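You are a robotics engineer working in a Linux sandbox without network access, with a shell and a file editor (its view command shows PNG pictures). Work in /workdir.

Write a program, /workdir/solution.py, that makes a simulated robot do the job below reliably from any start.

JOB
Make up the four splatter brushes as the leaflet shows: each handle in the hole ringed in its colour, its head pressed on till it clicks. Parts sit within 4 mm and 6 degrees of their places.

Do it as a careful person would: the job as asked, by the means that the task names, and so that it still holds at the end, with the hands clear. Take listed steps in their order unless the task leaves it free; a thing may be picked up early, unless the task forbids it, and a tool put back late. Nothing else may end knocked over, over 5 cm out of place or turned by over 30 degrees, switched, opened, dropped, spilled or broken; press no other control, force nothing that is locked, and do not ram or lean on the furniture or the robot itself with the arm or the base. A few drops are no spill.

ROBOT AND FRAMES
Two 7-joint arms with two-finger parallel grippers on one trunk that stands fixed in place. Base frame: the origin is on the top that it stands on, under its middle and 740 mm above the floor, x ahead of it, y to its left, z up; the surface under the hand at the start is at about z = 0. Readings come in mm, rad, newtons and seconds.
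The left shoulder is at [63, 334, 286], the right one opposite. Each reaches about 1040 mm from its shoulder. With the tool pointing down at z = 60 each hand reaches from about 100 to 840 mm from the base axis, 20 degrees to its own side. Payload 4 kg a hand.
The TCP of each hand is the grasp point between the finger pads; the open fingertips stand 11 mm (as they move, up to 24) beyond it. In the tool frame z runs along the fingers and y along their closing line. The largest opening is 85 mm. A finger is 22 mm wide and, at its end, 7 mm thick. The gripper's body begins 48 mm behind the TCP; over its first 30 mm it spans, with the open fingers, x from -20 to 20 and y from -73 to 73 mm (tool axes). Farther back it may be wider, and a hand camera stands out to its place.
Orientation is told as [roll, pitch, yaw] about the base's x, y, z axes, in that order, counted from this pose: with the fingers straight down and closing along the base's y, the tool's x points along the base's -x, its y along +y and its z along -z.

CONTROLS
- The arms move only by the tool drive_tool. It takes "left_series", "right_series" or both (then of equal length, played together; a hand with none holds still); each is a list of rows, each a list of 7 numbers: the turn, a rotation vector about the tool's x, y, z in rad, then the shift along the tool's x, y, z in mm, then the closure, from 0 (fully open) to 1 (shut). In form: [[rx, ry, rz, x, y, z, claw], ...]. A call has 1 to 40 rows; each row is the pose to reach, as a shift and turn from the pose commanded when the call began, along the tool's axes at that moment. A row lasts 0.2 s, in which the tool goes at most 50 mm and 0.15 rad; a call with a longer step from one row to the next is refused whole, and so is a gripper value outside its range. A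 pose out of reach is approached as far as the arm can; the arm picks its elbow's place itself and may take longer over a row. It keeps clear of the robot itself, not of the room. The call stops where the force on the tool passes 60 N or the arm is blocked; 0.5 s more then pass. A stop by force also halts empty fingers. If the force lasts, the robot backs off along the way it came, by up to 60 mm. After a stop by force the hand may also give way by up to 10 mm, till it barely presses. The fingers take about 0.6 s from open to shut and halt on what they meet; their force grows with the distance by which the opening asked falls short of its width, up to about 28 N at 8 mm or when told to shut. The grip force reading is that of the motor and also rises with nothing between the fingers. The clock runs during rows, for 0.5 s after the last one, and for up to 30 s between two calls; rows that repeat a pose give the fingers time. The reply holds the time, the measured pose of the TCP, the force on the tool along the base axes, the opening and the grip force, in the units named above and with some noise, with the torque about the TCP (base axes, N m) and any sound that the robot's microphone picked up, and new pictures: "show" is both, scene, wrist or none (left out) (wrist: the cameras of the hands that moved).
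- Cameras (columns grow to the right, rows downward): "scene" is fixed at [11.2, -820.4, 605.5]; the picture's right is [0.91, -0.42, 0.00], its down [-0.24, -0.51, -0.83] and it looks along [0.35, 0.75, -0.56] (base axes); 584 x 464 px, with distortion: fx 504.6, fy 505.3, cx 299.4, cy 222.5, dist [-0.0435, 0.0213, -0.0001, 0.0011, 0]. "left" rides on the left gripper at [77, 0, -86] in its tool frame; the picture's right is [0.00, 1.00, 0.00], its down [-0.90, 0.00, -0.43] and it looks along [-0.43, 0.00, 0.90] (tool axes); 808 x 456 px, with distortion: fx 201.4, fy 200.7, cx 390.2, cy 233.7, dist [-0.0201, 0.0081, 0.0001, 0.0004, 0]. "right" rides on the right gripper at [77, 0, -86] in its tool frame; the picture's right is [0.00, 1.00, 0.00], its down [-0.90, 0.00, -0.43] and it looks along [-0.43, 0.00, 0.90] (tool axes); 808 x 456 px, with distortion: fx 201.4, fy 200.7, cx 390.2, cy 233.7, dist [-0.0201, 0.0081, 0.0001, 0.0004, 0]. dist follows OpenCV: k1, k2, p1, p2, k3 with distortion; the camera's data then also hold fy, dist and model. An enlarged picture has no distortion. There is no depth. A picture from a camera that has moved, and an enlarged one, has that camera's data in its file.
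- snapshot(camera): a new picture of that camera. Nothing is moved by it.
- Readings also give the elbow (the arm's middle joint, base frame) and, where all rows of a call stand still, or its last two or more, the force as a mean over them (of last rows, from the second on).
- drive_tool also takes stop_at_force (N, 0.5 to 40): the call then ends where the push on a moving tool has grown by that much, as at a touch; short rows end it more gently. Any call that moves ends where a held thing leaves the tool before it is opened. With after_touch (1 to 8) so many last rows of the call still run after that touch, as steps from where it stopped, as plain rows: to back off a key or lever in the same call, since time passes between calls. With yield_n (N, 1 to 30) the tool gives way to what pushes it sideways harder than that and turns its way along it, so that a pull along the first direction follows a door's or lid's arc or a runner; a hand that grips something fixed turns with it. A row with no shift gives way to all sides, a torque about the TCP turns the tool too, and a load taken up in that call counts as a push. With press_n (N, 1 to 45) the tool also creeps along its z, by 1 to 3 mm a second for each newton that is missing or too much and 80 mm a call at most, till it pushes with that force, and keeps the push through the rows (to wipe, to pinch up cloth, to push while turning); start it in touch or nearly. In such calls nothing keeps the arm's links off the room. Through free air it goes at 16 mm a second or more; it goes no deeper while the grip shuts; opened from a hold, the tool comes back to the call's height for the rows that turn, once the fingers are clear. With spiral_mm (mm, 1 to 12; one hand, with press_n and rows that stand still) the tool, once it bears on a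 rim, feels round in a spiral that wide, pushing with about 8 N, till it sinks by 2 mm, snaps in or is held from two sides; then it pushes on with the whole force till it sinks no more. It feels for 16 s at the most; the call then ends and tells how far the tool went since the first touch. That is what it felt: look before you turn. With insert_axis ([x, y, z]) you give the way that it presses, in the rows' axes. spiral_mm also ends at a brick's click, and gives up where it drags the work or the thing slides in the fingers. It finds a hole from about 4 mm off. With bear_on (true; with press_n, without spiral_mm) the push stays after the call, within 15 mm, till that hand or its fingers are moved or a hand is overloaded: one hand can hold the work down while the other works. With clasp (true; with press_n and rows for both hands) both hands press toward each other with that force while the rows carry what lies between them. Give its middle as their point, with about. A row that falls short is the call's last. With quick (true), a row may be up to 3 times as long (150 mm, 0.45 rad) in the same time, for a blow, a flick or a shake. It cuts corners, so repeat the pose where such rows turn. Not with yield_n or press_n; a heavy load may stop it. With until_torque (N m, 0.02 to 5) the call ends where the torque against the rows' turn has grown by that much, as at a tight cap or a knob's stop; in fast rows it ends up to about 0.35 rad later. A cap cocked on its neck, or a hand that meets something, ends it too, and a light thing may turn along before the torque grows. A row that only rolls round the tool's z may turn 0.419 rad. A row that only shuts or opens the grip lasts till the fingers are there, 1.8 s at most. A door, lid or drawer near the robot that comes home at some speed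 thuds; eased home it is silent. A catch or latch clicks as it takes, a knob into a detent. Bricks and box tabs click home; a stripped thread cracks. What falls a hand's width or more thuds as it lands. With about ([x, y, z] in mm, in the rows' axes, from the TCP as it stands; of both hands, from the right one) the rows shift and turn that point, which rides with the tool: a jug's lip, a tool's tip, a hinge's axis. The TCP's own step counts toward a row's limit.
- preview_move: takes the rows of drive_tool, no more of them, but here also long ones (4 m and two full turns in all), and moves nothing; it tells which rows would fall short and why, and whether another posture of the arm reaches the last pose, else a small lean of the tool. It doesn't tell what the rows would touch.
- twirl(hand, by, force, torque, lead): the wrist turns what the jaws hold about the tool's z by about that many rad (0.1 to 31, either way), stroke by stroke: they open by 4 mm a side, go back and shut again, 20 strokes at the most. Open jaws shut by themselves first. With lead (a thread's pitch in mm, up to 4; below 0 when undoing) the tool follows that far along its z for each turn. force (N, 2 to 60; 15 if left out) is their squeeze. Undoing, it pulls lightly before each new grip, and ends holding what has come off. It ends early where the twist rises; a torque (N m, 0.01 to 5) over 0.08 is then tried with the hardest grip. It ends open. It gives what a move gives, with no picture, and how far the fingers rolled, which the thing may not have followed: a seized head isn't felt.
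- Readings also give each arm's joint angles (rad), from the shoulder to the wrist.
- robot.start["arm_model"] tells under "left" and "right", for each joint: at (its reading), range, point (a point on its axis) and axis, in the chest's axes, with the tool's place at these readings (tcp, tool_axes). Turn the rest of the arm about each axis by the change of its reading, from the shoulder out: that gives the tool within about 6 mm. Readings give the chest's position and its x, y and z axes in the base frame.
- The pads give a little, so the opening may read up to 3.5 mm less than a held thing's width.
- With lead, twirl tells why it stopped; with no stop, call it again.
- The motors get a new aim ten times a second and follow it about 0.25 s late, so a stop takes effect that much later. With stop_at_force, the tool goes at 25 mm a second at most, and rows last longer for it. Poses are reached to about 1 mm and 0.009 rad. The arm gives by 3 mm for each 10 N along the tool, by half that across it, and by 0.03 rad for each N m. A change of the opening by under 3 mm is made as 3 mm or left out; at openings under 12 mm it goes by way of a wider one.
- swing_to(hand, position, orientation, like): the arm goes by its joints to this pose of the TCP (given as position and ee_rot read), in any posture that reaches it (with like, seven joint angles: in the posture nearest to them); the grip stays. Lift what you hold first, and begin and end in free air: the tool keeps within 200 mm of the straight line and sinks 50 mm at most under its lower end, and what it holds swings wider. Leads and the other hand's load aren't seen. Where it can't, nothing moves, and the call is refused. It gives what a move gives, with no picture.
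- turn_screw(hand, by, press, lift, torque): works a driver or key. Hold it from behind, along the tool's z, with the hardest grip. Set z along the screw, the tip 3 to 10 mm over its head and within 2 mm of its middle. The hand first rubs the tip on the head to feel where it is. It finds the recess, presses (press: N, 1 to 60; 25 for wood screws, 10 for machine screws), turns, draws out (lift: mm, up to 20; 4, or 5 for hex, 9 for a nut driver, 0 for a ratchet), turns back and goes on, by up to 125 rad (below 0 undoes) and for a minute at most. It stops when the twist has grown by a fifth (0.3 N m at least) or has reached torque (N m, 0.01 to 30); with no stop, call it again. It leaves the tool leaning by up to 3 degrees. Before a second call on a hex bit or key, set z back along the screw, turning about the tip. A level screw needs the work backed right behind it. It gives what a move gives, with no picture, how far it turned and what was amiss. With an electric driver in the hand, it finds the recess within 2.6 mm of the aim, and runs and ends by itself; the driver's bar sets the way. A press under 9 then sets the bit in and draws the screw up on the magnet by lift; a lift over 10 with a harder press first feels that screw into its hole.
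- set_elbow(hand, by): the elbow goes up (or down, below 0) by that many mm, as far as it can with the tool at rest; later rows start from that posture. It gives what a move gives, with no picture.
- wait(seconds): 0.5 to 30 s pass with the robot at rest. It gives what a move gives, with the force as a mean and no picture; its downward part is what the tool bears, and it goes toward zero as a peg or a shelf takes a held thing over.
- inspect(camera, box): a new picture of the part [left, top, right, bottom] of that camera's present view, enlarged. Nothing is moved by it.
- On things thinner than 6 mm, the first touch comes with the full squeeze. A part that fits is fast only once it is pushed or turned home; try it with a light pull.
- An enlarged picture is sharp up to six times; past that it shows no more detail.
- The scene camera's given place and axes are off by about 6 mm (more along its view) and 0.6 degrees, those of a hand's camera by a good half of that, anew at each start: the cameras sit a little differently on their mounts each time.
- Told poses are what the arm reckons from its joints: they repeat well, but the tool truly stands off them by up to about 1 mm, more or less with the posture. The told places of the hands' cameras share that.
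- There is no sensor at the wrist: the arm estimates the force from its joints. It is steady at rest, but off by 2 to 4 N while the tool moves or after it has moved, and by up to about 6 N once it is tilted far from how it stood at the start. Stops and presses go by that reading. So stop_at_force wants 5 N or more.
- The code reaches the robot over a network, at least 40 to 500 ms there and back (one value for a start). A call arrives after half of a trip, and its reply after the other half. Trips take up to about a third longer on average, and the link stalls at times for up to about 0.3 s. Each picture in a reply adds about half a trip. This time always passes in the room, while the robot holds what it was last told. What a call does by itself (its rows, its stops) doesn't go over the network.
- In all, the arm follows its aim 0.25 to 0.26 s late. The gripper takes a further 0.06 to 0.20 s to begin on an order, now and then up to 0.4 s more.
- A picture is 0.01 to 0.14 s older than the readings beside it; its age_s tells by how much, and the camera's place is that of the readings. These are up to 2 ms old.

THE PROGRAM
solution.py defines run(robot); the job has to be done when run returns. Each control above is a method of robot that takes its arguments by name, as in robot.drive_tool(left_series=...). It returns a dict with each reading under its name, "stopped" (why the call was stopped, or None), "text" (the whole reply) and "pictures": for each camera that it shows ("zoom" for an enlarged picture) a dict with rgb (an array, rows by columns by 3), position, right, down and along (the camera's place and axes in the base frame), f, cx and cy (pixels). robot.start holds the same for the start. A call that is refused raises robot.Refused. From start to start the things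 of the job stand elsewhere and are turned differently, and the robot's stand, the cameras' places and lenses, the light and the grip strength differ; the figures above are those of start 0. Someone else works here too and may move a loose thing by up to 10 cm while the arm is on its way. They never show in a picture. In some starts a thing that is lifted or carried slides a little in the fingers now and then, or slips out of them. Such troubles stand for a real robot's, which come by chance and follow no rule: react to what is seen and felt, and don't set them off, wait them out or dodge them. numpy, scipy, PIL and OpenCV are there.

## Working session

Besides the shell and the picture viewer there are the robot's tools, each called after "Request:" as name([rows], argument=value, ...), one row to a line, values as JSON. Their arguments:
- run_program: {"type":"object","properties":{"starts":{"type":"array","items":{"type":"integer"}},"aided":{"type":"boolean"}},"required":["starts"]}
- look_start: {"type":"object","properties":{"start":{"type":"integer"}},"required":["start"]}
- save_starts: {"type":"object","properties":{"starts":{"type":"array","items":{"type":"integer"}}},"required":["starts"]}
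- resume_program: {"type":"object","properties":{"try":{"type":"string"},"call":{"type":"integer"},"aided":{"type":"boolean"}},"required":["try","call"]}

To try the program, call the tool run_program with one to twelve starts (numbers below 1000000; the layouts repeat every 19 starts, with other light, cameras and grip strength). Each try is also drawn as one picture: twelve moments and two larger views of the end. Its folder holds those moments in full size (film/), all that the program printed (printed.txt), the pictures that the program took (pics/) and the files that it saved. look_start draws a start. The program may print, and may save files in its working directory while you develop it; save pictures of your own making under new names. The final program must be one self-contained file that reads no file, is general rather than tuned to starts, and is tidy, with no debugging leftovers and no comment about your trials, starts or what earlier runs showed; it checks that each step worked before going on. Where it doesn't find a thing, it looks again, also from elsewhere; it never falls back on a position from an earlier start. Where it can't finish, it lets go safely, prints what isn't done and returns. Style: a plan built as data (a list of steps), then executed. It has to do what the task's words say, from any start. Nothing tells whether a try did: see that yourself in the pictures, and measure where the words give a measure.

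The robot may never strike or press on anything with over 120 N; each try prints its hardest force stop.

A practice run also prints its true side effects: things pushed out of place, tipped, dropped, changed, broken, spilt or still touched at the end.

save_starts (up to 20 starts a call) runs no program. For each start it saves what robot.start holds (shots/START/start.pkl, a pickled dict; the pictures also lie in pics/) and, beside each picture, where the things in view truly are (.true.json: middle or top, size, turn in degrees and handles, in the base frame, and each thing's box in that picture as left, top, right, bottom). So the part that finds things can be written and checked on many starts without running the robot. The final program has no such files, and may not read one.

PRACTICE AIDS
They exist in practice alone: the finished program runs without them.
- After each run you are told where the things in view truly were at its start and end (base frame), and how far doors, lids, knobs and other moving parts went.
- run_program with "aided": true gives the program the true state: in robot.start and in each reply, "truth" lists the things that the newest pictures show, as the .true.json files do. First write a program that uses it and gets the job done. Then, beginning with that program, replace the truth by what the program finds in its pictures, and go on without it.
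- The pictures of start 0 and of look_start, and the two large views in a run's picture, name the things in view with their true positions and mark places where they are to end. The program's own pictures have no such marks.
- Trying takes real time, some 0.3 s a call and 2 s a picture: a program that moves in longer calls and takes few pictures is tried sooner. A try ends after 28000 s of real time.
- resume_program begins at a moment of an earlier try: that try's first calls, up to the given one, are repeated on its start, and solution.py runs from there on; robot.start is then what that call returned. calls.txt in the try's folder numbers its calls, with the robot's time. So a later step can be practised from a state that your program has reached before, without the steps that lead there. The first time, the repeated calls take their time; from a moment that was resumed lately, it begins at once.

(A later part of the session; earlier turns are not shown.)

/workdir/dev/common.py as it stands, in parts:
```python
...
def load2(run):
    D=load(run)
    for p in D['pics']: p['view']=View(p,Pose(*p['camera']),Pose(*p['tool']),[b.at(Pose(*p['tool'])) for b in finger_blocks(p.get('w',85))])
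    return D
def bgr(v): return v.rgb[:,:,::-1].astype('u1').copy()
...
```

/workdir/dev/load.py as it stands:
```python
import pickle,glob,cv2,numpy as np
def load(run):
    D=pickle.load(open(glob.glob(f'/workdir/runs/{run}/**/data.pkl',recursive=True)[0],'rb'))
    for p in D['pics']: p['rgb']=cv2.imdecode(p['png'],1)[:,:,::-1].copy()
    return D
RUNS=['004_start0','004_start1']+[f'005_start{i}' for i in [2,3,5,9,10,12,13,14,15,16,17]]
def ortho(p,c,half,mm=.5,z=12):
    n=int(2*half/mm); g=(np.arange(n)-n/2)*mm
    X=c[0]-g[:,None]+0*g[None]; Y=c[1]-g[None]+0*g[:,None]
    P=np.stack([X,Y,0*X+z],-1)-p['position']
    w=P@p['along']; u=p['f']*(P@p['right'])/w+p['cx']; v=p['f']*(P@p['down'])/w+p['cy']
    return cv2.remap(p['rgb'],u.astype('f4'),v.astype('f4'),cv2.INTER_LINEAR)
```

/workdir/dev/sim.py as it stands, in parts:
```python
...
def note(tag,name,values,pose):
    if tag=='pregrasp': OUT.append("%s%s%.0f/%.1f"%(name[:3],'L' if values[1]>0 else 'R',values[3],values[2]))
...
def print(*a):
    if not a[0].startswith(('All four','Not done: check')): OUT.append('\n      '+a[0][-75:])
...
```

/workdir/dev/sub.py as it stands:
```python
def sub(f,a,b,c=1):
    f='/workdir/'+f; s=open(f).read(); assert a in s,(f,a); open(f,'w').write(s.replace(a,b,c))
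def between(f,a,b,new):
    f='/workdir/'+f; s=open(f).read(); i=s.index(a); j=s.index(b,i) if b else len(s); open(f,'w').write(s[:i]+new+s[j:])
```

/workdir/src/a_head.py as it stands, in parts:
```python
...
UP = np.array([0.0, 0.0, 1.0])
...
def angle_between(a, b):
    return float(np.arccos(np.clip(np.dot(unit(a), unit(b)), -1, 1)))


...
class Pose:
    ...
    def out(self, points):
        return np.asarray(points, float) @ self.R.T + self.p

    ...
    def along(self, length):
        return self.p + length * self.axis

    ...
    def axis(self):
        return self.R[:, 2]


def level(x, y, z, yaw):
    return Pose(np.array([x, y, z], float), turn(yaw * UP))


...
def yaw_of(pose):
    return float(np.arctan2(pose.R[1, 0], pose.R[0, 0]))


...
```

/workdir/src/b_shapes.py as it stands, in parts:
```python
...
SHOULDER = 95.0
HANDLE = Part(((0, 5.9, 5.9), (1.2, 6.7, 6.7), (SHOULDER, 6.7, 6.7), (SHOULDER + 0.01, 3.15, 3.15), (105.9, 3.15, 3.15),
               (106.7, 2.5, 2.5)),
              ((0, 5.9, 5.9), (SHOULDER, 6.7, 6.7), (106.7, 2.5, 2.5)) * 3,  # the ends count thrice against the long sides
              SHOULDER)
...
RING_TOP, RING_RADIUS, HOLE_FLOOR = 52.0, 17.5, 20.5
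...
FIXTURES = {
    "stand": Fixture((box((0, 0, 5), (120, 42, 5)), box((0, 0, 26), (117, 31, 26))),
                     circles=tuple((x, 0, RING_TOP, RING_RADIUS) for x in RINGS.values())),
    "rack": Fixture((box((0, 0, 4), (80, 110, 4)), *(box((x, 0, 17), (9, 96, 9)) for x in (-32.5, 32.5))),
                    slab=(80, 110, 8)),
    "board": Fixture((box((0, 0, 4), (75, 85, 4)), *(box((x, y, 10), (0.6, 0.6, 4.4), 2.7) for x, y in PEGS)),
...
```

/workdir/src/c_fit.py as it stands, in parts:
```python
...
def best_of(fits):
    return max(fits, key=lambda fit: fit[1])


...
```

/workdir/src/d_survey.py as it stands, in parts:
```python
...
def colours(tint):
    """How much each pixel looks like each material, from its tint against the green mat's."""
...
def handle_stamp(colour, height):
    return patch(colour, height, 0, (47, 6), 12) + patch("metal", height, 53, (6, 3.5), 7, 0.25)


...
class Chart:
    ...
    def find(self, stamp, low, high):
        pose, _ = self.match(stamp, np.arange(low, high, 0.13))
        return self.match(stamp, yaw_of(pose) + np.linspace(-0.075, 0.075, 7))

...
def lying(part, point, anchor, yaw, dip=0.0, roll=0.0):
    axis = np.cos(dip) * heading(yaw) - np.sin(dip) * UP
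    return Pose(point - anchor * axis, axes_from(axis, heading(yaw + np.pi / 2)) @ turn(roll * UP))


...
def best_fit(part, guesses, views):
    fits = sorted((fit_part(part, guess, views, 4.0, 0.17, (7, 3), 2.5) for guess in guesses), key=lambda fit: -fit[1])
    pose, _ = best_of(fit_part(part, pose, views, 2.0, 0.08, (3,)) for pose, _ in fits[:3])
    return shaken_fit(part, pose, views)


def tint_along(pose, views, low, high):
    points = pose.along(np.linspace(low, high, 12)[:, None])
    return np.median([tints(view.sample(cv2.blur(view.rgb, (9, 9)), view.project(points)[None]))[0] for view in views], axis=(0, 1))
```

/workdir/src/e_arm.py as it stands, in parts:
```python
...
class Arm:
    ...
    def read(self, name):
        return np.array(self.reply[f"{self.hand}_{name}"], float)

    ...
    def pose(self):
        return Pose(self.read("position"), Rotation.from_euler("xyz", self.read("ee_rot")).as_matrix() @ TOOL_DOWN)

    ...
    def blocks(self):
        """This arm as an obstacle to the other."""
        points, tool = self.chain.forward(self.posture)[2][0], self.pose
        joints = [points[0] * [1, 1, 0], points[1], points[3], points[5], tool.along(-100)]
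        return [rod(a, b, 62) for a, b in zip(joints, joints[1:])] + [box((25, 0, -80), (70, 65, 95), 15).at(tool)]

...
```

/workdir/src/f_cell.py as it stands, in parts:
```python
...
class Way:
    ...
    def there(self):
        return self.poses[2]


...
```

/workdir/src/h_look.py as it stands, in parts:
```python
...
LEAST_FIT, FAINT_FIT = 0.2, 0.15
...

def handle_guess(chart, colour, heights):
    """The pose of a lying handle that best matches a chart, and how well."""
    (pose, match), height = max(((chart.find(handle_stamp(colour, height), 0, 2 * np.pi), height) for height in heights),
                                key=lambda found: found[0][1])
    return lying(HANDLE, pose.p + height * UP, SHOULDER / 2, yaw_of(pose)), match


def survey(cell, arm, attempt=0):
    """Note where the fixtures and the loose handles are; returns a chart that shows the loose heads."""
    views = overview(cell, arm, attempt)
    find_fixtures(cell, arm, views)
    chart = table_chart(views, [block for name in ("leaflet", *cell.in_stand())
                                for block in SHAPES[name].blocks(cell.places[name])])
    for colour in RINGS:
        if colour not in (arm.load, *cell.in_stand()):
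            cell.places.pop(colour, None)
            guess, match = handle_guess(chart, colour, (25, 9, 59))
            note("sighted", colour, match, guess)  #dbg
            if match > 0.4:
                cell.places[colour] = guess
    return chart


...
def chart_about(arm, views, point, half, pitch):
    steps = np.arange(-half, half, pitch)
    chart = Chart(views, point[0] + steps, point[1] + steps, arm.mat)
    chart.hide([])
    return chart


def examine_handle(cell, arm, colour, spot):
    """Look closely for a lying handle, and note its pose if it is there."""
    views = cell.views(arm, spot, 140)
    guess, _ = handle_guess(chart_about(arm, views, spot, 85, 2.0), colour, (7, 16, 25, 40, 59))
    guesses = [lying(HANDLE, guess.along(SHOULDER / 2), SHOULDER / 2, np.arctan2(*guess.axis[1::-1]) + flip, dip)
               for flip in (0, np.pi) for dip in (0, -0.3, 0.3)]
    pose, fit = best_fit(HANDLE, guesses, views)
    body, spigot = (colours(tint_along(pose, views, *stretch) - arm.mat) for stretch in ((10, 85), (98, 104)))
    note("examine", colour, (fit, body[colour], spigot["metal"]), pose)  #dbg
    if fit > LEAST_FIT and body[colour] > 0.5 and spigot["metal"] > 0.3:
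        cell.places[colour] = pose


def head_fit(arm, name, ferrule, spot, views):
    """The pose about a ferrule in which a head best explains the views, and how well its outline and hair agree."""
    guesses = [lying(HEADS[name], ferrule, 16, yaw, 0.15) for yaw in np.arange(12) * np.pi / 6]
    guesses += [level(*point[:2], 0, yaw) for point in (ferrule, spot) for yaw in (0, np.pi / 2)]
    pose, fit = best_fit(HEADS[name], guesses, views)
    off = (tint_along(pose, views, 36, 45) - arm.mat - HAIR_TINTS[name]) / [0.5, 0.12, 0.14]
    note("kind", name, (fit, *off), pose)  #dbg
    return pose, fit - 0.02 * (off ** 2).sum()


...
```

```bash
cd /workdir && cat src/i_work.py; cat dev/common.py dev/t29.py dev/t32.py dev/q.py
```

```text
# ---------------------------------------------------------------- handling the parts

STAND_OFF, LIFT, RELEASE = 45.0, 60.0, 14.0
LIGHT_PRESS, FULL_PRESS = 17.0, 32.0
FAIR_COST, LAST_RESORT = 4.5, 6.5


def ways_to_put(held, opening, targets):
    """Ways that bring a part, held so, straight down to each of some (cost, pose)."""
    tools = [(cost, target @ held.inverse()) for cost, target in targets]
    return [Way((tool.shifted((LIFT + 30) * UP), tool.shifted(45 * UP), tool, tool.shifted(25 * UP - STAND_OFF * tool.axis)),
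                cost, opening) for cost, tool in tools]


def way_to_take(tool, cost, opening):
    near = tool.shifted(-STAND_OFF * tool.axis)
    return Way((near.shifted(40 * UP), near, tool, tool.shifted(LIFT * UP)), cost, opening)


def seat(cell, name):
    """Where a part belongs: a handle in its hole, a head on its handle's shoulder."""
    return cell.places["stand"] @ level(RINGS[BRUSHES.get(name, name)], 0, HOLE_FLOOR + SHOULDER * (name in HEADS), 0)


def headings(place, count):
    return [place @ level(0, 0, 0, yaw) for yaw in np.arange(count) * 2 * np.pi / count]


def fitted_poses(cell, name):
    """(cost, pose) for each way that a part may be turned on its seat."""
    return [(0, pose) for pose in headings(seat(cell, name), 2 if SHAPES[name].bladed else 8 if name in HEADS else 16)]


def next_grip(name, pose):
    return RAISING_GRIP if name in HEADS and not is_upright(pose) else FITTING_GRIPS[name]


def best_take(cell, arm, name, pose, grips, limit=np.inf, onward=True):
    """The cost and the particulars of the cheapest way to take a part.

    Its fitting grip counts only if the part can be brought onward to its seat in it.
    Earlier grips and this arm are preferred; the choice grows freer with each failed try.
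    """
    def later(way):
        puts = ways_to_put(way.there.inverse() @ pose, grip.widths[1] + RELEASE, fitted_poses(cell, name))
        fine = grip is not FITTING_GRIPS[name] or not onward or any(choose(taker, [put], blocks, 2.0)[1] for put in puts)
        return 0.0 if fine else np.inf

    things, best = cell.things([name]), (limit, None)
    for rank, grip in enumerate(grips):
        if LAST_RESORT * rank > best[0]:
            break
        holds = list(free_holds(grip, SHAPES[name], pose, things))
        for taker, extra in ((arm, LAST_RESORT * rank), (cell.other(arm), LAST_RESORT * rank + 2.5)):
            blocks = things + cell.other(taker).parked
            ways = [way_to_take(tool, cost + extra + arm.rng.uniform(0, 3 * cell.misses[name]), opening)
                    for cost, opening, tool in holds]
            cost, way, posture = choose(taker, ways, blocks, 2.0, best[0], later)
            if way is not None:
                best = (cost, (taker, grip, way, posture))
    return best


def squared(held, flat):
    """A pose in the hand as the pads leave it: the axis midway between them, a blade flat against them."""
    return Pose(held.p * [1, 0, 1], axes_from(held.axis * [1, 0, 1], held.R[:, 0] * [1, not flat, 1]))


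def take(cell, name, arm, grip, way, posture):
    """Come down on a part, aim once more by a close picture and shut the fingers on it."""
    part, last = SHAPES[name], cell.places[name]
    cell.misses[name] += 1
    cell.travel(cell.use(arm), posture)
    arm.opening = way.opening
    arm.glide(way.poses[1])
    middle = last.along(part.length / 2)
    pose, fit = fit_outline(part, last, [arm.look(middle, 1.5 * part.length)],
                            freedoms(np.diag([1.0, 1.0, 0.3]), [0.02 * UP]), middle, (3.5,))
    note("pregrasp", name, (fit, arm.side, way.cost, np.degrees(angle_between(-way.there.axis, last.axis)), *last.into(pose.p)), pose)  #dbg
    if fit < FAINT_FIT:
        raise Trouble(f"the {label(name)} is no longer where it was")
    arm.glide(pose @ last.inverse() @ way.there)
    arm.grip(0)
    note("shut", name, (arm.width, *arm.read("ft_force")), pose)  #dbg
    del cell.places[name]
    if not grip.widths[0] < arm.width < grip.widths[1]:
        arm.grip(way.opening)
        raise Trouble(f"the fingers did not shut on the {label(name)}")
    arm.load, arm.hold, arm.held = name, grip, squared(arm.pose.inverse() @ pose, grip is BLADE_GRIP)
    arm.deliveries, arm.clicked, cell.misses[name] = 0, False, 0
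    return arm


def check_hold(arm):
    if arm.width < 1.8:
        name, arm.load = arm.load, None
        raise Trouble(f"the {label(name)} slipped out of the fingers")


def gauge(arm):
    """Measure anew how the load sits in the fingers; returns the view, or None if the load is not made out in it."""
    def fit_after(swivel=0.0, slide=0.0):
        spin = turn([0, swivel, 0])
        slip = Pose(pivot - spin @ pivot + slide * before.axis, spin)
        return fit_outline(part, tool @ slip @ before, [view], basis, tool.out(pivot), (4, 2))

    check_hold(arm)
    part, tool, before = SHAPES[arm.load], arm.pose, arm.held
    view = arm.look(tool.out(before.along(0.2 * part.length)), 1.7 * part.length)
    pivot = before.along(before.into([0, 0, PAD_TIP - 10])[2])
    (x, y, z), along = tool.R.T, tool.R @ before.axis
    basis = freedoms([2.0 * along, 0.3 * y, 0.8 * cross(along, y)], [0.01 * x, 0.05 * y, 0.01 * z])
    pose, fit = fit_after()
    pose, fit = best_of([(pose, fit + 0.03), *map(fit_after, (0.15, -0.15, 0.35, -0.35)),
                         *(fit_after(slide=slide) for slide in (-10, -5, 5))])
    if fit < LEAST_FIT:
        pose, fit = best_of(fit_after(swivel, slide) for swivel in np.arange(-1.5, 1.6, 0.15) for slide in (0, -12))
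    held = tool.inverse() @ pose
    note("gauge", arm.load, (fit, *(held.p - arm.held.p), np.degrees(turn_between(arm.held.R, held.R))[1]), pose)  #dbg
    if fit < LEAST_FIT:
        return None
    arm.held = held
    if angle_between(held.axis, before.axis) > 0.25:
        raise Trouble(f"the {label(arm.load)} has turned in the fingers")
    return view


def carry(cell, arm, targets, **options):
    """Carry the load to above the best of some (cost, pose), and return that pose."""
    check_hold(arm)
    way = cell.go(arm, ways_to_put(arm.held, arm.width + RELEASE, targets), margin=2.0, **options)
    check_hold(arm)
    return way.there @ arm.held


def least_turned(target, arm, bladed=False):
    """The pose that lays the load's axis, and maybe its blade, along a target's with the least turn."""
    x = (arm.pose @ arm.held).R[:, 0]
    return Pose(target.p, axes_from(target.axis, target.R[:, 0] * np.sign(x @ target.R[:, 0]) if bladed else x))


def draw_back(arm):
    """Take the empty hand away along its fingers, and open it wide."""
    arm.glide(arm.pose.shifted(-STAND_OFF * arm.pose.axis))
    arm.glide(arm.pose.shifted(25 * UP))
    arm.grip(FULL_OPENING)


def let_go(cell, arm):
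    """Stop pushing, open the fingers, note where the load was left and draw back."""
    check_hold(arm)
    arm.slide(arm.pose)
    cell.places[arm.load], arm.load = arm.pose @ arm.held, None
    arm.grip(arm.width + RELEASE)
    draw_back(arm)


def free_spots(cell, arm, room):
    """(cost, place) of the handiest places on the bare mat that have this much room round them."""
    spots, bare = cell.bare
    gap = np.minimum(bare, clearance(cell.things()[1:], spots[:, None] + 10 * UP))
    own, other = (np.linalg.norm((spots - either.chain.points[1])[:, :2], axis=1) for either in (arm, cell.other(arm)))
    cost = (np.linalg.norm(spots - arm.pose.p, axis=1) / 200 + np.abs(own - 450) / 150
            + np.maximum(room + 30 - gap, 0) / 15 + np.maximum(300 - other, 0) / 20)
    chosen = []
    for k in np.argsort(cost):
        if gap[k] > room and spots[k, 0] > 240 and all(np.linalg.norm(spots[k] - spot) > 70 for _, spot in chosen):
            chosen.append((cost[k], spots[k]))
    return chosen[:5]


def places_to_stand(cell, arm):
    return [(cost, pose) for cost, spot in free_spots(cell, arm, 55) for pose in headings(level(*spot, 0), 8)]


def places_to_lay(cell, arm):
    """Poses for the load to lie on the mat with the hand above it, its upper end more or less towards the shoulder."""
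    part, targets = SHAPES[arm.load], []
    rolled = Pose(np.zeros(3), axes_from(UP, arm.held.R.T @ [0.01, 0, -1])).inverse()
    for cost, spot in free_spots(cell, arm, part.length / 2 + 25):
        inward = np.arctan2(*(arm.chain.points[1] - spot)[1::-1])
        for swerve in (0.3, -0.3, 0.9, -0.9, 1.5, -1.5, 2.3, -2.3):
            axis = heading(inward + swerve)
            foot = spot + part.radii(2.0)[0] * UP - part.length / 2 * axis
            targets.append((cost + 0.3 * abs(swerve), Pose(foot, axes_from(axis, UP)) @ rolled))
    return targets


def put_aside(cell, arm):
    """Stand the head in the hand on the mat if its hold allows that, else lay the load there."""
    def later(way):
        pose = way.there @ arm.held
        cost, choice = best_take(cell, arm, arm.load, pose, [next_grip(arm.load, pose)], LAST_RESORT)
        return max(cost - FAIR_COST, 0) if choice else LAST_RESORT

    standing = places_to_stand(cell, arm) if arm.load in HEADS and arm.hold is not FREEING_GRIP else []
    target = carry(cell, arm, standing + [(cost + 20, pose) for cost, pose in places_to_lay(cell, arm)], later=later)
    arm.glide((target @ arm.held.inverse()).shifted(50 * UP))
    gauge(arm)
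    tool = least_turned(target, arm) @ arm.held.inverse()
    if not arm.slide(tool.shifted(16 * UP), step=5.0, stop_at_force=12):
        arm.slide(tool.shifted(-8 * UP), step=1.5, stop_at_force=6)
    note("down", arm.load, (arm.pose.p[2] - tool.p[2], *arm.read("ft_force")), arm.pose @ arm.held)  #dbg
    let_go(cell, arm)


def hover(arm, height, aim):
    """Hold the load a little above the pose that aim finds in a picture, till a new picture asks for no change."""
    for _ in range(4):
        view = gauge(arm)
        if view is None:
            raise Trouble(f"the {label(arm.load)} is not where it was in the fingers")
        tool = aim(view) @ arm.held.inverse()
        goal, here = tool.shifted(height * UP), arm.pose
        if np.linalg.norm(goal.p - here.p) < 3 and np.linalg.norm(turn_between(here.R, goal.R)) < 0.04:
            break
        arm.glide(goal)
    return tool


def sits(pose, place, above=2.2):
    """Whether a part stands at a place, and no more than so far above it."""
    off = place.into(pose.p)
    return np.linalg.norm(off[:2]) < 7 and -3.5 < off[2] < above and angle_between(pose.axis, UP) < 0.08


def insert_handle(cell, arm, colour):
    """Bring the handle in the hand down into its hole."""
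    def aim(view):
        stand, fit = fit_level(FIXTURES["stand"], cell.places["stand"], [view], 1.5, (5, 2))
        note("ring", "stand", (fit, *cell.places["stand"].into(stand.p)), stand)  #dbg
        if fit < LEAST_FIT:
            raise Trouble("the stand is no longer where it was")
        hole = stand @ level(RINGS[colour], 0, HOLE_FLOOR, 0)
        if np.linalg.norm(hole.p - seat(cell, colour).p) > 4:
            cell.place_stand(stand)
        return least_turned(hole, arm)

    target = carry(cell, arm, fitted_poses(cell, colour))
    arm.glide((target @ arm.held.inverse()).shifted(58 * UP))
    for _ in range(3):
        tool = hover(arm, 58, aim)
        arm.glide(tool.shifted(40 * UP))
        arm.slide(tool.shifted(-3 * UP), step=3.0, stop_at_force=14)
        note("insert", colour, (arm.pose.p[2] - tool.p[2], *arm.read("ft_force")), arm.pose @ arm.held)  #dbg
        if arm.pose.p[2] < tool.p[2] + 12:
            return let_go(cell, arm)
        arm.slide(tool.shifted(58 * UP))
    raise Trouble(f"the {colour} handle does not go into its hole")


def mount_head(cell, arm, name, colour):
    """Bring the head in the hand down over the handle's spigot, and press it home."""
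    def aim(view):
        last = cell.places[colour]
        basis = freedoms(np.diag([1.5, 1.5, 0.2]), 0.008 * np.eye(3)[:2])
        pose, fit = fit_outline(HANDLE, last, [view], basis, last.along(15), (5, 2))
        note("spigot", colour, (fit, *(pose.along(107) - last.along(107))), pose)  #dbg
        if fit < FAINT_FIT:
            cell.fitted.discard(colour)
            raise Trouble(f"the {colour} handle is no longer where it was")
        cell.places[colour] = pose
        return Pose(pose.along(SHOULDER), target.R)

    target = carry(cell, arm, fitted_poses(cell, name))
    arm.glide((target @ arm.held.inverse()).shifted(32 * UP))
    tool = hover(arm, 32, aim)
    arm.glide(tool.shifted(17 * UP))
    arm.slide(tool.shifted(-1 * UP), step=1.5, stop_at_force=7)
    note("mount", name, (arm.pose.p[2] - tool.p[2], *arm.read("ft_force")), arm.pose @ arm.held)  #dbg
    maybe_on_rim = arm.pose.p[2] > tool.p[2] + 9.3
    press(arm, LIGHT_PRESS if maybe_on_rim else FULL_PRESS)
    if not (arm.clicked or gauge(arm) and sits(arm.pose @ arm.held, target)):
        raise Trouble(f"the {name} head did not click onto its handle")
    cell.fitted.add(name)
    let_go(cell, arm)


def press(arm, force):
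    """Push the head in the hand down a little at a time, till it clicks, takes this force or has gone too far."""
    rest, deepest = arm.read("ft_force")[2], arm.pose.p[2] - 12
    for _ in range(16):
        if arm.clicked or arm.read("ft_force")[2] - rest > force or arm.pose.p[2] < deepest:
            break
        arm.slide(arm.aim.shifted(-2.4 * UP), step=0.8)
        check_hold(arm)
    note("press", arm.load, (arm.clicked, _, arm.width, *arm.read("ft_force")), arm.pose @ arm.held)  #dbg


def reseat_head(cell, arm, name, place):
    """Turn a head that is on its spigot to the right heading and press it home, without lifting it."""
    home = name in cell.fitted and sits(cell.places[name], place)
    _, choice = best_take(cell, arm, name, cell.places[name], [FITTING_GRIPS[name]], onward=False)
    if choice is None:
        raise Trouble(f"the {name} head cannot be gripped on its handle")
    arm = take(cell, name, *choice)
    arm.clicked |= home
    target = least_turned(Pose((arm.pose @ arm.held).p, place.R), arm, HEADS[name].bladed)
    arm.slide(target @ arm.held.inverse(), stop_at_force=12)
    press(arm, FULL_PRESS)
    cell.fitted.add(name)
    let_go(cell, arm)


def pick_up(cell, arm, name):
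    """Lift a part in the most useful hold that its place allows, or else a neighbour that hems it in."""
    def distance(other):
        return np.linalg.norm(cell.places[other].along(30) - cell.places[name].along(30))

    loose = set(cell.places) - set(FIXTURES) - set(cell.in_stand())
    for part in sorted(filter(lambda other: distance(other) < 110, loose | {name}), key=distance):
        pose = cell.places[part]
        _, choice = best_take(cell, arm, part, pose, [next_grip(part, pose), FREEING_GRIP])
        if choice is not None:
            arm = take(cell, part, *choice)
            cell.fitted.discard(part)
            arm.glide(arm.pose.shifted(LIFT * UP))
            return check_hold(arm)
    raise Trouble(f"the {label(name)} cannot be gripped where it is")


def ready_to_deliver(arm, name):
    """Whether the hand has this part in the hold for fitting it, and has not yet failed twice with that hold."""
    arm.deliveries += 1
    return arm.load == name and arm.hold is FITTING_GRIPS[name] and arm.deliveries <= 2
import sys,glob,time; sys.path.insert(0,'/workdir/dev')
from load import *; from mont import mont
exec(''.join(open(f).read() for f in sorted(glob.glob('/workdir/src/*.py'))))
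np.set_printoptions(precision=2,suppress=True,linewidth=170)
def rot_of(rpy): return Rotation.from_euler('xyz',rpy).as_matrix()@TOOL_DOWN
def told(p):
    tool=Pose(np.array(p['tcp']),rot_of(p['rpy']))
    return View(p,Pose(np.array(p['position']),Rotation.from_matrix(np.array([p['right'],p['down'],p['along']]).T).as_matrix()),tool)
def draw(view,shape,pose,col=(0,0,255),crop=None,im=None,usable=None):
    if im is None: im=view.rgb[:,:,::-1].astype('u1').copy()
    loc,_=shape.outline(pose.into(view.camera.p),1.0); P=pose.out(loc)
    P=P[view.shows(P)]
    for u in view.project(P): cv2.circle(im,(int(u[0]*16+.5),int(u[1]*16+.5)),14,col,-1,cv2.LINE_AA,4)
    if crop:
        c=view.project(pose.along(shape.length/2)); im=cv2.getRectSubPix(im,(crop,crop),(float(int(c[0])),float(int(c[1]))))
    return im
def load2(run):
    D=load(run)
    for p in D['pics']: p['view']=View(p,Pose(*p['camera']),Pose(*p['tool']),[b.at(Pose(*p['tool'])) for b in finger_blocks(p.get('w',85))])
    return D
def bgr(v): return v.rgb[:,:,::-1].astype('u1').copy()
RUNS2=sorted([f.split('/')[-1] for f in glob.glob('/workdir/runs/01[456]_start*')],key=lambda r:int(r.split('start')[1]))
exec(open('/workdir/dev/dbg.py').read())
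import gc
def loadc(r):
    gc.collect()
    D=load2(r); C={}
    for k in (0,1): C.update(pickle.load(open(f'/workdir/dev/cal{k}.pk','rb')))
    for p in D['pics']: p['view'].camera=p['view'].tool@Pose(*C[r,p['hand']][:2])
    D['mat']={h:Chart([p['view'] for p in D['pics'] if p['tag']=='survey' and p['hand']==h],np.arange(70,660,3.),np.arange(-620,560,3.)).mat for h in('left','right')}
    D['V']=lambda tag,hand=None:[p['view'] for p in D['pics'] if p['tag']==tag and hand in(None,p['hand'])]
    return D
# replay examine_spot on recorded views
from common import *
import types
def replay(run,only=None):
    D=load2(run); P=D['pics']; done=set()
    for nt in D['notes']:
        k=nt['pic']
        if nt['tag']!='spot' or k in done or only and k not in only: continue
        done.add(k)
        V=[p['view'] for p in P[k-2:k+1]]; T=P[k]['truth']
        tool=V[0].tool; ray=V[0].camera.out(np.r_[(np.array(V[0].rgb.shape[1::-1])/2-V[0].centre)/V[0].f,1])-V[0].camera.p
        spot=V[0].camera.p+ray*(13-V[0].camera.p[2])/ray[2]
        mounted=[n for n in HEADS if T[n]['centre'][2]>130]
        cell=types.SimpleNamespace(views=lambda *a:V,in_stand=lambda:mounted,things=lambda without:[TABLE,*FIXTURES['stand'].blocks(true_pose('stand',T['stand']))],places={'stand':true_pose('stand',T['stand'])})
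        out=[]
        def note_(tag,name,values,pose):
            if tag=='shine': out.append('sh%.2f'%values)
            if tag=='spot': out.append('metal %.2f up %.1f'%(colours(tint_along(pose,V,4,18)-P[k]['mat'])['metal'],pose.axis[2]))
            if tag=='spot': out.append('%s %s e%.1f'%(name,np.sort(values)[::-1][:2],np.linalg.norm(pose.along(HEADS[name].length/2)-T[name]['centre'])))
        examine_spot.__globals__['note']=note_
        examine_spot(cell,types.SimpleNamespace(mat=P[k]['mat']),spot)
        print(run,k,*out,list(cell.places)[1:],flush=True)
if __name__=='__main__':
    a=sys.argv[1:]
    if len(a)>1 and a[1].isdigit(): replay(a[0],list(map(int,a[1:])))
    else:
        for r in a: replay(r)
from common import *
D=load2('038_start76'); P=D['pics']
for n in D['notes']:
    if n['tag']=='sighted' and n['name'] in('red','black') and n['pic']<130: print(n['pic'],n['name'],round(n['values'],2),np.round(Pose(*n['pose']).along(53)),P[n['pic']]['truth'][n['name']]['centre'])
exec(open("/workdir/dev/mock.py").read())
L=[];R=[]
for k in (0,10): a,b=pickle.load(open(f'/tmp/logq{k}.pk','rb')); L+=a; R+=b
c={h:Chain(pickle.load(open('/workdir/shots/0/start.pkl','rb')),h) for h in('left','right')}
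for h in c:
    A=np.array([l[3:] for l in L if l[1]==h]); print(h,c[h].low,c[h].high); print(np.percentile(A,[0,1,5,50,95,99,100],axis=0))
print(len(R),sum(len(r[4])>1 for r in R))
for i,h,load,q,r in R:
    Q=np.array([q]+r); path=np.vstack([np.linspace(a,b,15) for a,b in zip(Q,Q[1:])]); p,Rm,_,_=c[h].forward(path); d=np.abs(np.diff(Q,axis=0))[:,:6].max(1).sum()
    if p[:,2].max()>520 or p[:,0].min()<100 or Rm[:,2,2].max()>0.3 or load and d>3: print(i,h,load,len(r),'d %.1f zmax %.0f xmin %.0f up %.1f'%(d,p[:,2].max(),p[:,0].min(),Rm[:,2,2].max()),np.round(q,1),np.round(r[-1],1))
```

```bash
cd /workdir && grep -n -E "red|black|Trouble" runs/038_start76/log.txt | cut -c1-230 | head -70; python dev/t32.py 2>/dev/null || (cd dev && python t32.py)
```

```text
4:[49 p18 152s] examine red [0.53 1.   1.  ] at [414.9 154.3  24.4] tilt 89.8 yaw -21.6 err [-0.1  0.3 -0.6] true tilt 90 yaw 158.0
5:[52 p19 159s] pregrasp red [ 0.6   1.    1.8  60.    0.1  -0.24 -0.02] at [415.1 154.2  24.1] tilt 89.8 yaw -21.5 err [ 0.1  0.2 -0.9] true tilt 90 yaw 158.0
6:[54 p19 164s] shut red [13.9  0.3 -0.3  1.2] at [415.1 154.2  24.1] tilt 89.8 yaw -21.5 err [ 0.1  0.2 -0.9] true tilt 90 yaw 158.0
7:Trouble FAULT dropped red
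8:Trouble while trying to stand the red handle in its hole: the red handle slipped out of the fingers
10:[77 p25 237s] examine red [0.3 1.  0. ] at [408.1  51.1  34.7] tilt 57.9 yaw -27.2 err [ 5.1  8.1 -6.3] true tilt 58 yaw -48.0
12:[92 p31 292s] examine red [0.16 1.   1.  ] at [403.7  47.9  61.7] tilt 99.5 yaw -24.5 err [ 0.7  4.9 20.7] true tilt 58 yaw -48.0
14:[115 p36 365s] examine red [0.17 1.   0.  ] at [407.5  55.9  44.7] tilt 78.0 yaw -23.4 err [ 4.5 12.9  3.7] true tilt 58 yaw -48.0
16:[129 p42 427s] examine red [0.15 1.   1.  ] at [401.2  49.5  61. ] tilt 97.3 yaw -19.7 err [-1.8  6.5 20. ] true tilt 58 yaw -48.0
17:Trouble while trying to stand the red handle in its hole: the red handle is nowhere to be seen
19:[147 p48 488s] examine red [0.16 1.   1.  ] at [406.   51.   54.7] tilt 79.6 yaw -26.5 err [ 3.   8.  13.7] true tilt 58 yaw -48.0
21:[160 p53 539s] examine red [0.49 1.   1.  ] at [403.6  43.2  40.4] tilt 57.5 yaw -29.4 err [ 0.6  0.2 -0.6] true tilt 58 yaw -48.0
22:[163 p54 546s] pregrasp red [ 0.53  1.    0.25 45.    0.5  -0.28  0.46] at [403.7  42.5  40.4] tilt 57.5 yaw -29.6 err [ 0.7 -0.5 -0.6] true tilt 58 yaw -48.0
23:[165 p54 550s] shut red [13.9 -0.5  0.4  1.8] at [403.7  42.5  40.4] tilt 57.5 yaw -29.6 err [ 0.7 -1.5 -0.6] true tilt 58 yaw -49.0
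24:[170 p55 568s] gauge red [ 0.84  0.13  0.1   0.73 -0.27] at [ 339.4 -182.5  131.3] tilt 0.3 yaw 76.8 err [ 1.4  0.5 -0.7] true tilt 0 yaw 44.0
26:[172 p55 574s] insert red [-0.43  1.   -0.4   7.9 ] at [ 340.3 -182.4   73.1] tilt 0.1 yaw 76.9 err [ 2.3 -0.4  0.1] true tilt 0 yaw 44.0
27:[187 p58 616s] upright red 0.3 at [ 338.2 -182.8   72.7] tilt 0.5 yaw 76.9 err [-0.8  0.2 -1.3] true tilt 0 yaw 44.0
29:Trouble FAULT stand belief moved
33:Trouble while trying to stand the blue handle in its hole: the stand is no longer where it was
40:[258 p77 832s] examine black [0.47 1.   1.  ] at [463.4 135.   24.2] tilt 89.4 yaw -21.6 err [ 0.4 -0.  -0.8] true tilt 90 yaw 158.0
41:[261 p78 840s] pregrasp black [ 0.39  1.    0.4  45.    0.26 -0.17 -0.21] at [463.9 135.   24.1] tilt 89.4 yaw -21.4 err [ 0.9  0.  -0.9] true tilt 90 yaw 158.0
42:[263 p78 845s] shut black [13.9 -1.3 -1.4 -0.3] at [463.9 135.   24.1] tilt 89.4 yaw -21.4 err [ 0.9  0.  -0.9] true tilt 90 yaw 158.0
43:Trouble FAULT dropped black
44:Trouble while trying to stand the black handle in its hole: the black handle slipped out of the fingers
46:[286 p84 912s] examine black [0.21 1.   0.  ] at [340.3 -22.7   6.7] tilt 89.3 yaw -13.1 err [-209.7 -107.7   -0.3] true tilt 90 yaw 177.0
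48:[302 p90 975s] examine black [0.21 1.   0.  ] at [338.1 -24.9  11.5] tilt 89.0 yaw -13.3 err [-211.9 -109.9    4.5] true tilt 90 yaw 177.0
50:[319 p95 1042s] examine black [0.28 1.   0.  ] at [ 313.  -132.3    8.2] tilt 89.9 yaw 167.7 err [-237.  -217.3    1.2] true tilt 90 yaw 177.0
52:[335 p101 1107s] examine black [0.21 1.   0.  ] at [340.8 -14.2  11.2] tilt 90.4 yaw 167.0 err [-209.2  -99.2    4.2] true tilt 90 yaw 177.0
53:Trouble while trying to stand the black handle in its hole: the black handle is nowhere to be seen
55:[354 p107 1176s] examine black [0.2 1.  0. ] at [340.3 -14.5  11.7] tilt 90.3 yaw 167.0 err [-209.7  -99.5    4.7] true tilt 90 yaw 177.0
57:[367 p112 1217s] examine black [0.3 0.  0. ] at [322.9 -66.2  21.9] tilt 90.0 yaw -13.0 err [-227.1 -151.2   14.9] true tilt 90 yaw 177.0
59:[390 p118 1276s] examine black [0.21 1.   0.  ] at [340.2 -14.2  11.7] tilt 90.3 yaw 167.0 err [-209.8  -99.2    4.7] true tilt 90 yaw 177.0
61:[405 p124 1329s] examine black [0.2 1.  0. ] at [340.8 -13.8  10.8] tilt 90.6 yaw 166.8 err [-209.2  -98.8    3.8] true tilt 90 yaw 177.0
62:Trouble while trying to stand the black handle in its hole: the black handle is nowhere to be seen
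64:[421 p129 1371s] examine black [0.17 0.   0.  ] at [306.1 -64.   62.8] tilt 87.2 yaw -14.1 err [-243.9 -149.    55.8] true tilt 90 yaw 177.0
66:[437 p135 1434s] examine black [0.2 1.  0. ] at [337.8 -25.2  12.2] tilt 89.0 yaw -13.3 err [-212.2 -110.2    5.2] true tilt 90 yaw 177.0
68:[462 p141 1508s] examine black [0.33 1.   1.  ] at [551.3  85.3   5.3] tilt 89.7 yaw -3.1 err [ 1.3  0.3 -1.7] true tilt 90 yaw 177.0
69:Trouble while trying to stand the black handle in its hole: the black handle cannot be gripped where it is
71:[481 p147 1578s] examine black [0.2 1.  0. ] at [337.6 -29.8   9.6] tilt 90.5 yaw 166.9 err [-212.4 -114.8    2.6] true tilt 90 yaw 177.0
73:[497 p153 1641s] examine black [0.2 1.  0. ] at [340.3 -22.5   4.2] tilt 91.9 yaw -12.4 err [-209.7 -107.5   -2.8] true tilt 90 yaw 177.0
75:[514 p158 1698s] examine black [0.31 1.   0.  ] at [ 309.  -151.4    6. ] tilt 89.7 yaw -12.4 err [-241.  -236.4   -1. ] true tilt 90 yaw 177.0
77:[530 p164 1764s] examine black [0.2 1.  0. ] at [330.5 -61.2   9.6] tilt 89.5 yaw -13.1 err [-219.5 -146.2    2.6] true tilt 90 yaw 177.0
78:Trouble while trying to stand the black handle in its hole: the black handle is nowhere to be seen
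81:[550 p170 1825s] examine black [0.22 0.   0.65] at [327.8 -71.4  10.5] tilt 89.9 yaw -13.0 err [-222.2 -156.4    3.5] true tilt 90 yaw 177.0
83:[564 p175 1874s] examine black [0.25 0.   0.71] at [330.9 -65.4  14.2] tilt 90.0 yaw -13.0 err [-219.1 -150.4    7.2] true tilt 90 yaw 177.0
85:[587 p181 1936s] examine black [0.2 1.  0. ] at [334.6 -41.7  11.2] tilt 88.6 yaw -13.4 err [-215.4 -126.7    4.2] true tilt 90 yaw 177.0
87:[602 p187 1989s] examine black [0.2 1.  0. ] at [339.3 -22.3   8.4] tilt 86.9 yaw -13.6 err [-210.7 -107.3    1.4] true tilt 90 yaw 177.0
88:Trouble while trying to stand the black handle in its hole: the black handle is nowhere to be seen
91:[619 p192 2033s] examine black [0.23 1.   0.  ] at [340.5 -22.7   7.1] tilt 89.7 yaw -13.0 err [-209.5 -107.7    0.1] true tilt 90 yaw 177.0
93:[635 p198 2096s] examine black [0.22 1.   0.  ] at [340.2 -22.4   8.1] tilt 89.6 yaw -13.1 err [-209.8 -107.4    1.1] true tilt 90 yaw 177.0
95:[661 p204 2173s] examine black [0.23 1.   0.  ] at [342.8 -11.3   6.6] tilt 93.2 yaw 166.1 err [-207.2  -96.3   -0.4] true tilt 90 yaw 177.0
97:[674 p209 2214s] examine black [0.29 0.   0.  ] at [322.5 -68.5  21.7] tilt 89.9 yaw -13.0 err [-227.5 -153.5   14.7] true tilt 90 yaw 177.0
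98:Trouble while trying to stand the black handle in its hole: the black handle is nowhere to be seen
100:[694 p215 2284s] examine black [0.36 1.   1.  ] at [551.2  85.    6.1] tilt 89.3 yaw -3.0 err [ 1.2  0.  -0.9] true tilt 90 yaw 177.0
101:Trouble while trying to stand the black handle in its hole: the black handle cannot be gripped where it is
103:[713 p221 2336s] examine black [0.15 0.   0.  ] at [314.2 -36.3  53.8] tilt 97.0 yaw -9.6 err [-235.8 -121.3   46.8] true tilt 90 yaw 177.0
105:[727 p226 2385s] examine black [0.28 0.   0.  ] at [325.9 -51.4  22.5] tilt 90.1 yaw 167.0 err [-224.1 -136.4   15.5] true tilt 90 yaw 177.0
107:[742 p232 2432s] examine black [0.26 0.66 0.  ] at [325.1 -78.7   9.4] tilt 89.7 yaw 167.7 err [-224.9 -163.7    2.4] true tilt 90 yaw 177.0
109:[759 p238 2494s] examine black [0.22 1.   0.  ] at [340.3 -22.6   7.1] tilt 89.8 yaw -13.0 err [-209.7 -107.6    0.1] true tilt 90 yaw 177.0
110:Trouble while trying to stand the black handle in its hole: the black handle is nowhere to be seen
112:[776 p243 2550s] examine black [0.29 0.   0.97] at [330.1 -63.7   8.3] tilt 89.8 yaw -13.0 err [-219.9 -148.7    1.3] true tilt 90 yaw 177.0
114:[790 p249 2600s] examine black [0.41 1.   1.  ] at [551.2  85.3   6.4] tilt 89.1 yaw -2.9 err [ 1.2  0.3 -0.6] true tilt 90 yaw 177.0
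115:Trouble while trying to stand the black handle in its hole: the black handle cannot be gripped where it is
116:Not done: stand the black handle in its hole
118:Not done: press the flat head onto the red handle
15 red 1.01 [404. 161.  59.] [415.0, 154.0, 25.0]
15 black 1.03 [464. 134.  25.] [463.0, 135.0, 25.0]
22 red 0.67 [410.  47.  25.] [403.0, 43.0, 41.0]
22 black 0.91 [464. 134.  25.] [463.0, 135.0, 25.0]
28 red 0.74 [408.  41.  25.] [403.0, 43.0, 41.0]
28 black 0.93 [464. 134.  25.] [463.0, 135.0, 25.0]
33 red 0.75 [399.  50.  59.] [403.0, 43.0, 41.0]
33 black 0.94 [464. 137.  25.] [463.0, 135.0, 25.0]
39 red 0.67 [410.  50.  25.] [403.0, 43.0, 41.0]
39 black 0.92 [464. 134.  25.] [463.0, 135.0, 25.0]
45 red 0.75 [411.  44.  25.] [403.0, 43.0, 41.0]
45 black 0.94 [464. 134.  25.] [463.0, 135.0, 25.0]
50 red 0.74 [399.  53.  59.] [403.0, 43.0, 41.0]
50 black 1.03 [464. 134.  25.] [463.0, 135.0, 25.0]
68 black 1.03 [461. 134.  25.] [463.0, 135.0, 25.0]
71 black 1.04 [464. 134.  25.] [463.0, 135.0, 25.0]
81 black 0.78 [341. -15.   9.] [550.0, 85.0, 7.0]
87 black 0.8 [341. -15.   9.] [550.0, 85.0, 7.0]
92 black 0.8 [ 306. -163.    9.] [550.0, 85.0, 7.0]
98 black 0.78 [341. -15.   9.] [550.0, 85.0, 7.0]
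104 black 0.8 [341. -15.   9.] [550.0, 85.0, 7.0]
109 black 0.81 [341. -15.   9.] [550.0, 85.0, 7.0]
115 black 0.67 [338. -15.  25.] [550.0, 85.0, 7.0]
121 black 0.81 [341. -15.   9.] [550.0, 85.0, 7.0]
126 black 0.8 [341. -15.   9.] [550.0, 85.0, 7.0]
```

```bash
cd /workdir/dev && cat mont.py | head -30; cat > t33.py <<'E'
from common import *
D=load2('038_start76'); P=D['pics']
ims=[cv2.resize(bgr(P[k]['view']),(600,338)) for k in (79,80,81,23,24,25)]
cv2.imwrite('/workdir/view/a.png',np.vstack([np.hstack(ims[:3]),np.hstack(ims[3:])]))
E
python t33.py
```

```text
import sys,cv2,numpy as np
def mont(files,cols,w,out,label=True):
    ims=[]
    for f in files:
        im=cv2.imread(f) if isinstance(f,str) else f
        s=w/im.shape[1]; im=cv2.resize(im,None,fx=s,fy=s,interpolation=cv2.INTER_CUBIC if s>1 else cv2.INTER_AREA)
        if label and isinstance(f,str): cv2.putText(im,f.split('/')[-1],(3,14),0,.5,(0,255,255),1)
        ims.append(im)
    h=max(i.shape[0] for i in ims)
    rows=(len(ims)+cols-1)//cols
    M=np.zeros((rows*h,cols*w,3),np.uint8)
    for k,i in enumerate(ims): M[k//cols*h:k//cols*h+i.shape[0],k%cols*w:k%cols*w+min(w,i.shape[1])]=i[:,:w]
    cv2.imwrite(out,M)
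if __name__=='__main__': mont(sys.argv[4:],int(sys.argv[2]),int(sys.argv[3]),sys.argv[1])
```

View /workdir/view/a.png

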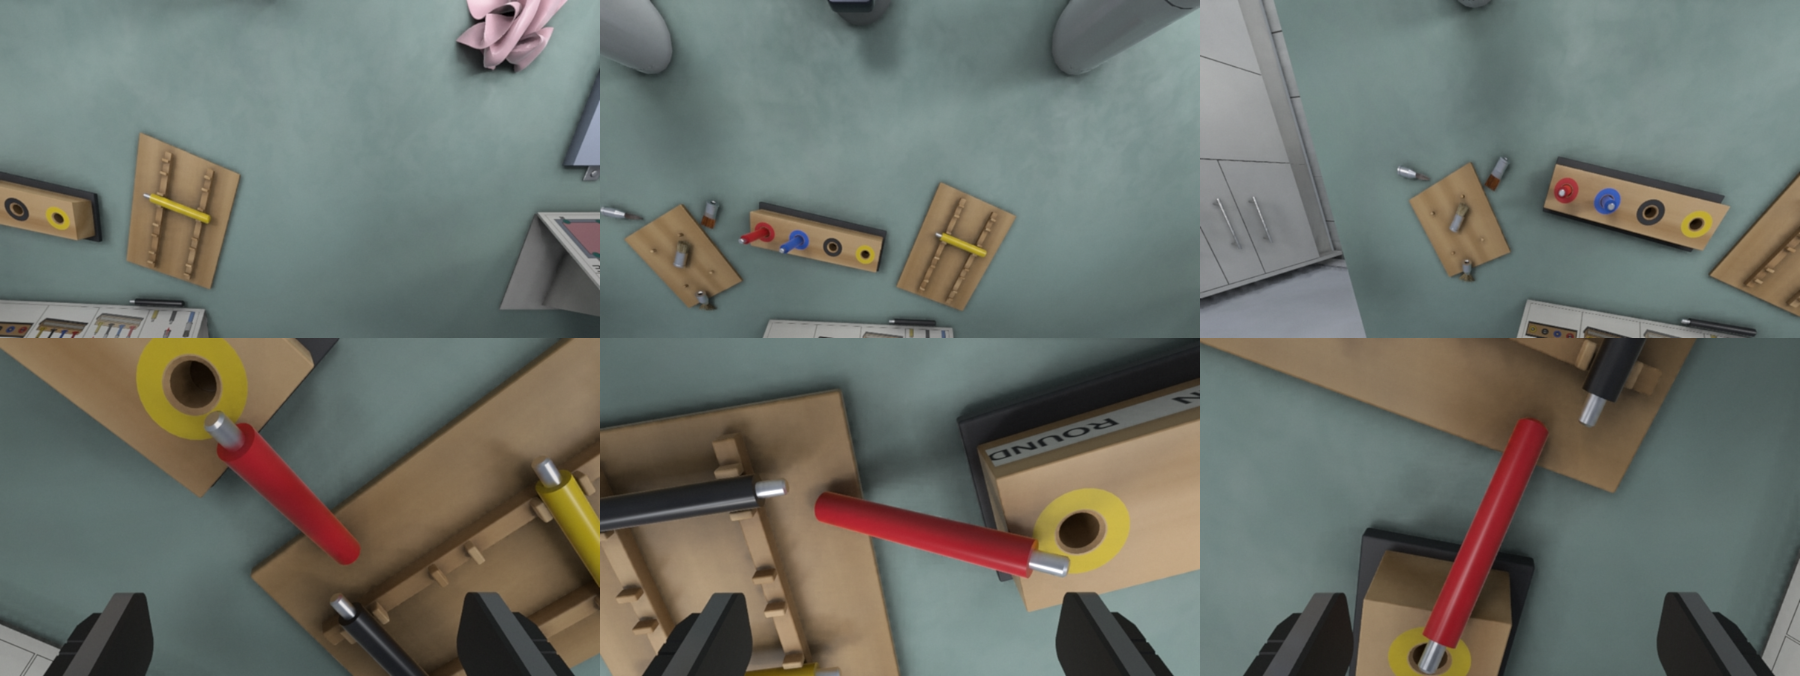

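```bash
cd /workdir/dev && cat > t34.py <<'E'
from common import *
import types
D=load2('038_start76'); P=D['pics']
def spot_of(V,z):
    ray=V[0].camera.out(np.r_[(np.array(V[0].rgb.shape[1::-1])/2-V[0].centre)/V[0].f,1])-V[0].camera.p
    return V[0].camera.p+ray*(z-V[0].camera.p[2])/ray[2]
for k,col in ((18,'red'),(25,'red'),(31,'red'),(36,'red'),(42,'red'),(48,'red'),(53,'red'),(77,'black'),(141,'black')):
    V=[p['view'] for p in P[k-2:k+1]]; T=P[k]['truth'][col]
    spot=spot_of(V,T['centre'][2])
    arm=types.SimpleNamespace(mat=P[k]['mat'])
    guess,m=handle_guess(chart_about(arm,V,spot,85,2.0),col,(7,16,25,40,59))
    yaw=np.arctan2(*guess.axis[1::-1])
    print(k,'guess',np.round(guess.along(53)-T['centre']),round(np.degrees(yaw)),round(m,2))
    for name,G in (('dips',[lying(HANDLE,guess.along(SHOULDER/2),SHOULDER/2,yaw+flip,dip) for flip in (0,np.pi) for dip in (0,-.3,.3,-.6,.6)]),
                   ('ends',[lying(HANDLE,guess.along(SHOULDER/2+(a-SHOULDER/2)*np.cos(flip)),a,yaw+flip,dip) for flip in (0,np.pi) for dip in (0,-.3,.3,-.6,.6) for a in ((20,47.5,75) if dip else (47.5,))])):
        t=time.time(); pose,fit=best_fit(HANDLE,G,V)
        print('   ',name,round(fit,2),np.round(pose.along(53.35)-T['centre'],1),'tilt',round(np.degrees(angle_between(pose.axis,UP))),'%.1fs'%(time.time()-t))
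E
python t34.py
```

```text
18 guess [-1. -1.  0.] -111 1.05
    dips 0.53 [-0.1  0.3 -0.6] tilt 90 0.9s
    ends 0.53 [-0.1  0.3 -0.6] tilt 90 1.4s
25 guess [ 0.  8. 18.] -113 0.69
    dips 0.19 [-0.7  4.1 21.2] tilt 58 0.8s
    ends 0.45 [ 0.6 -0.  -0.5] tilt 58 1.4s
31 guess [ 1.  7. 18.] -114 0.64
    dips 0.16 [ 0.7  4.9 20.7] tilt 100 0.8s
    ends 0.39 [ 0.3  0.2 -0.4] tilt 58 1.4s
36 guess [ 5. 10. -1.] -111 0.63
    dips 0.29 [ 5.5  8.8 -6. ] tilt 58 0.8s
    ends 0.29 [ 5.5  8.8 -6. ] tilt 58 1.4s
42 guess [ 5.  9. -1.] -110 0.7
    dips 0.31 [ 2.   2.8 -2.2] tilt 58 0.8s
    ends 0.31 [ 2.   2.8 -2.2] tilt 58 1.5s
48 guess [ 1.  6. 18.] -113 0.66
    dips 0.19 [ 0.2  4.  22. ] tilt 58 0.8s
    ends 0.46 [ 0.6 -0.2  0.2] tilt 58 1.5s
53 guess [ 8. 13. -1.] 60 0.62
    dips 0.49 [ 0.6  0.1 -0.7] tilt 58 0.8s
    ends 0.49 [ 0.6  0.2 -0.7] tilt 58 1.4s
77 guess [ 0. -1.  0.] -113 1.0
    dips 0.47 [ 0.4 -0.  -0.8] tilt 89 0.9s
    ends 0.47 [ 0.4 -0.  -0.8] tilt 89 1.5s
141 guess [2. 0. 0.] -93 1.03
    dips 0.33 [ 1.3  0.3 -1.7] tilt 90 0.9s
    ends 0.33 [ 1.3  0.3 -1.7] tilt 90 1.6s
```

```bash
cd /workdir/dev && python - <<'E'
exec(open('/workdir/dev/sub.py').read())
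between('src/h_look.py','def examine_handle(','def head_fit(','''def examine_handle(cell, arm, colour, spot):
    """Look closely for a handle that lies or leans, and note its pose if it is there."""
    views = cell.views(arm, spot, 140)
    guess, _ = handle_guess(cell, chart_about(arm, views, spot, 85, 2.0), colour, (7, 16, 25, 40, 59))
    yaw = np.arctan2(*guess.axis[1::-1])
    guesses = [lying(HANDLE, guess.along(SHOULDER / 2 + way * along), SHOULDER / 2 + along, yaw + np.arccos(way), dip)
               for way in (1, -1) for dip in (0, -0.3, 0.3, -0.6, 0.6) for along in ((0, -28, 28) if dip else (0,))]
    pose, _ = best_fit(HANDLE, guesses, views)
    pose, fit = best_fit(HANDLE, [pose @ level(0, 0, slide, 0) for slide in (0, -8, 8, -16, 16)], views)
    body, spigot = (colours(tint_along(pose, views, *stretch) - arm.mat) for stretch in ((10, 85), (98, 104)))
    note("examine", colour, (fit, body[colour], spigot["metal"]), pose)  #dbg
    if fit > LEAST_FIT and body[colour] > 0.5 and spigot["metal"] > 0.3:
        cell.places[colour] = pose


''')
between('src/h_look.py','def handle_guess(','def survey(','''def handle_guess(cell, chart, colour, heights):
    """The pose of a lying handle that best matches a chart, and how well; the stand's dark foot is left out."""
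    def best_at(height):
        beside_stand = chart.without(FIXTURES["stand"].blocks(cell.places["stand"]) * (colour == "black" and height < RING_TOP))
        pose, match = beside_stand.find(handle_stamp(colour, height), 0, 2 * np.pi)
        return lying(HANDLE, pose.p + height * UP, SHOULDER / 2, yaw_of(pose)), match

    return best_of(map(best_at, heights))


''')
sub('src/h_look.py','handle_guess(chart, colour, (25, 9, 59))','handle_guess(cell, chart, colour, (25, 9, 59))')
E
grep -n "hide(" ../src/*.py
```

```text
../src/d_survey.py:72:    def hide(self, blocks):
../src/h_look.py:32:    chart.hide([*hidden, *(rod((60, y, 0), (60, y, 250), 48) for y in (-330, 330))])
../src/h_look.py:61:            chart.hide(SHAPES[name].blocks(cell.places[name]))
../src/h_look.py:108:    chart.hide([])
../src/h_look.py:164:        chart.hide(HEADS[name].blocks(pose))
```

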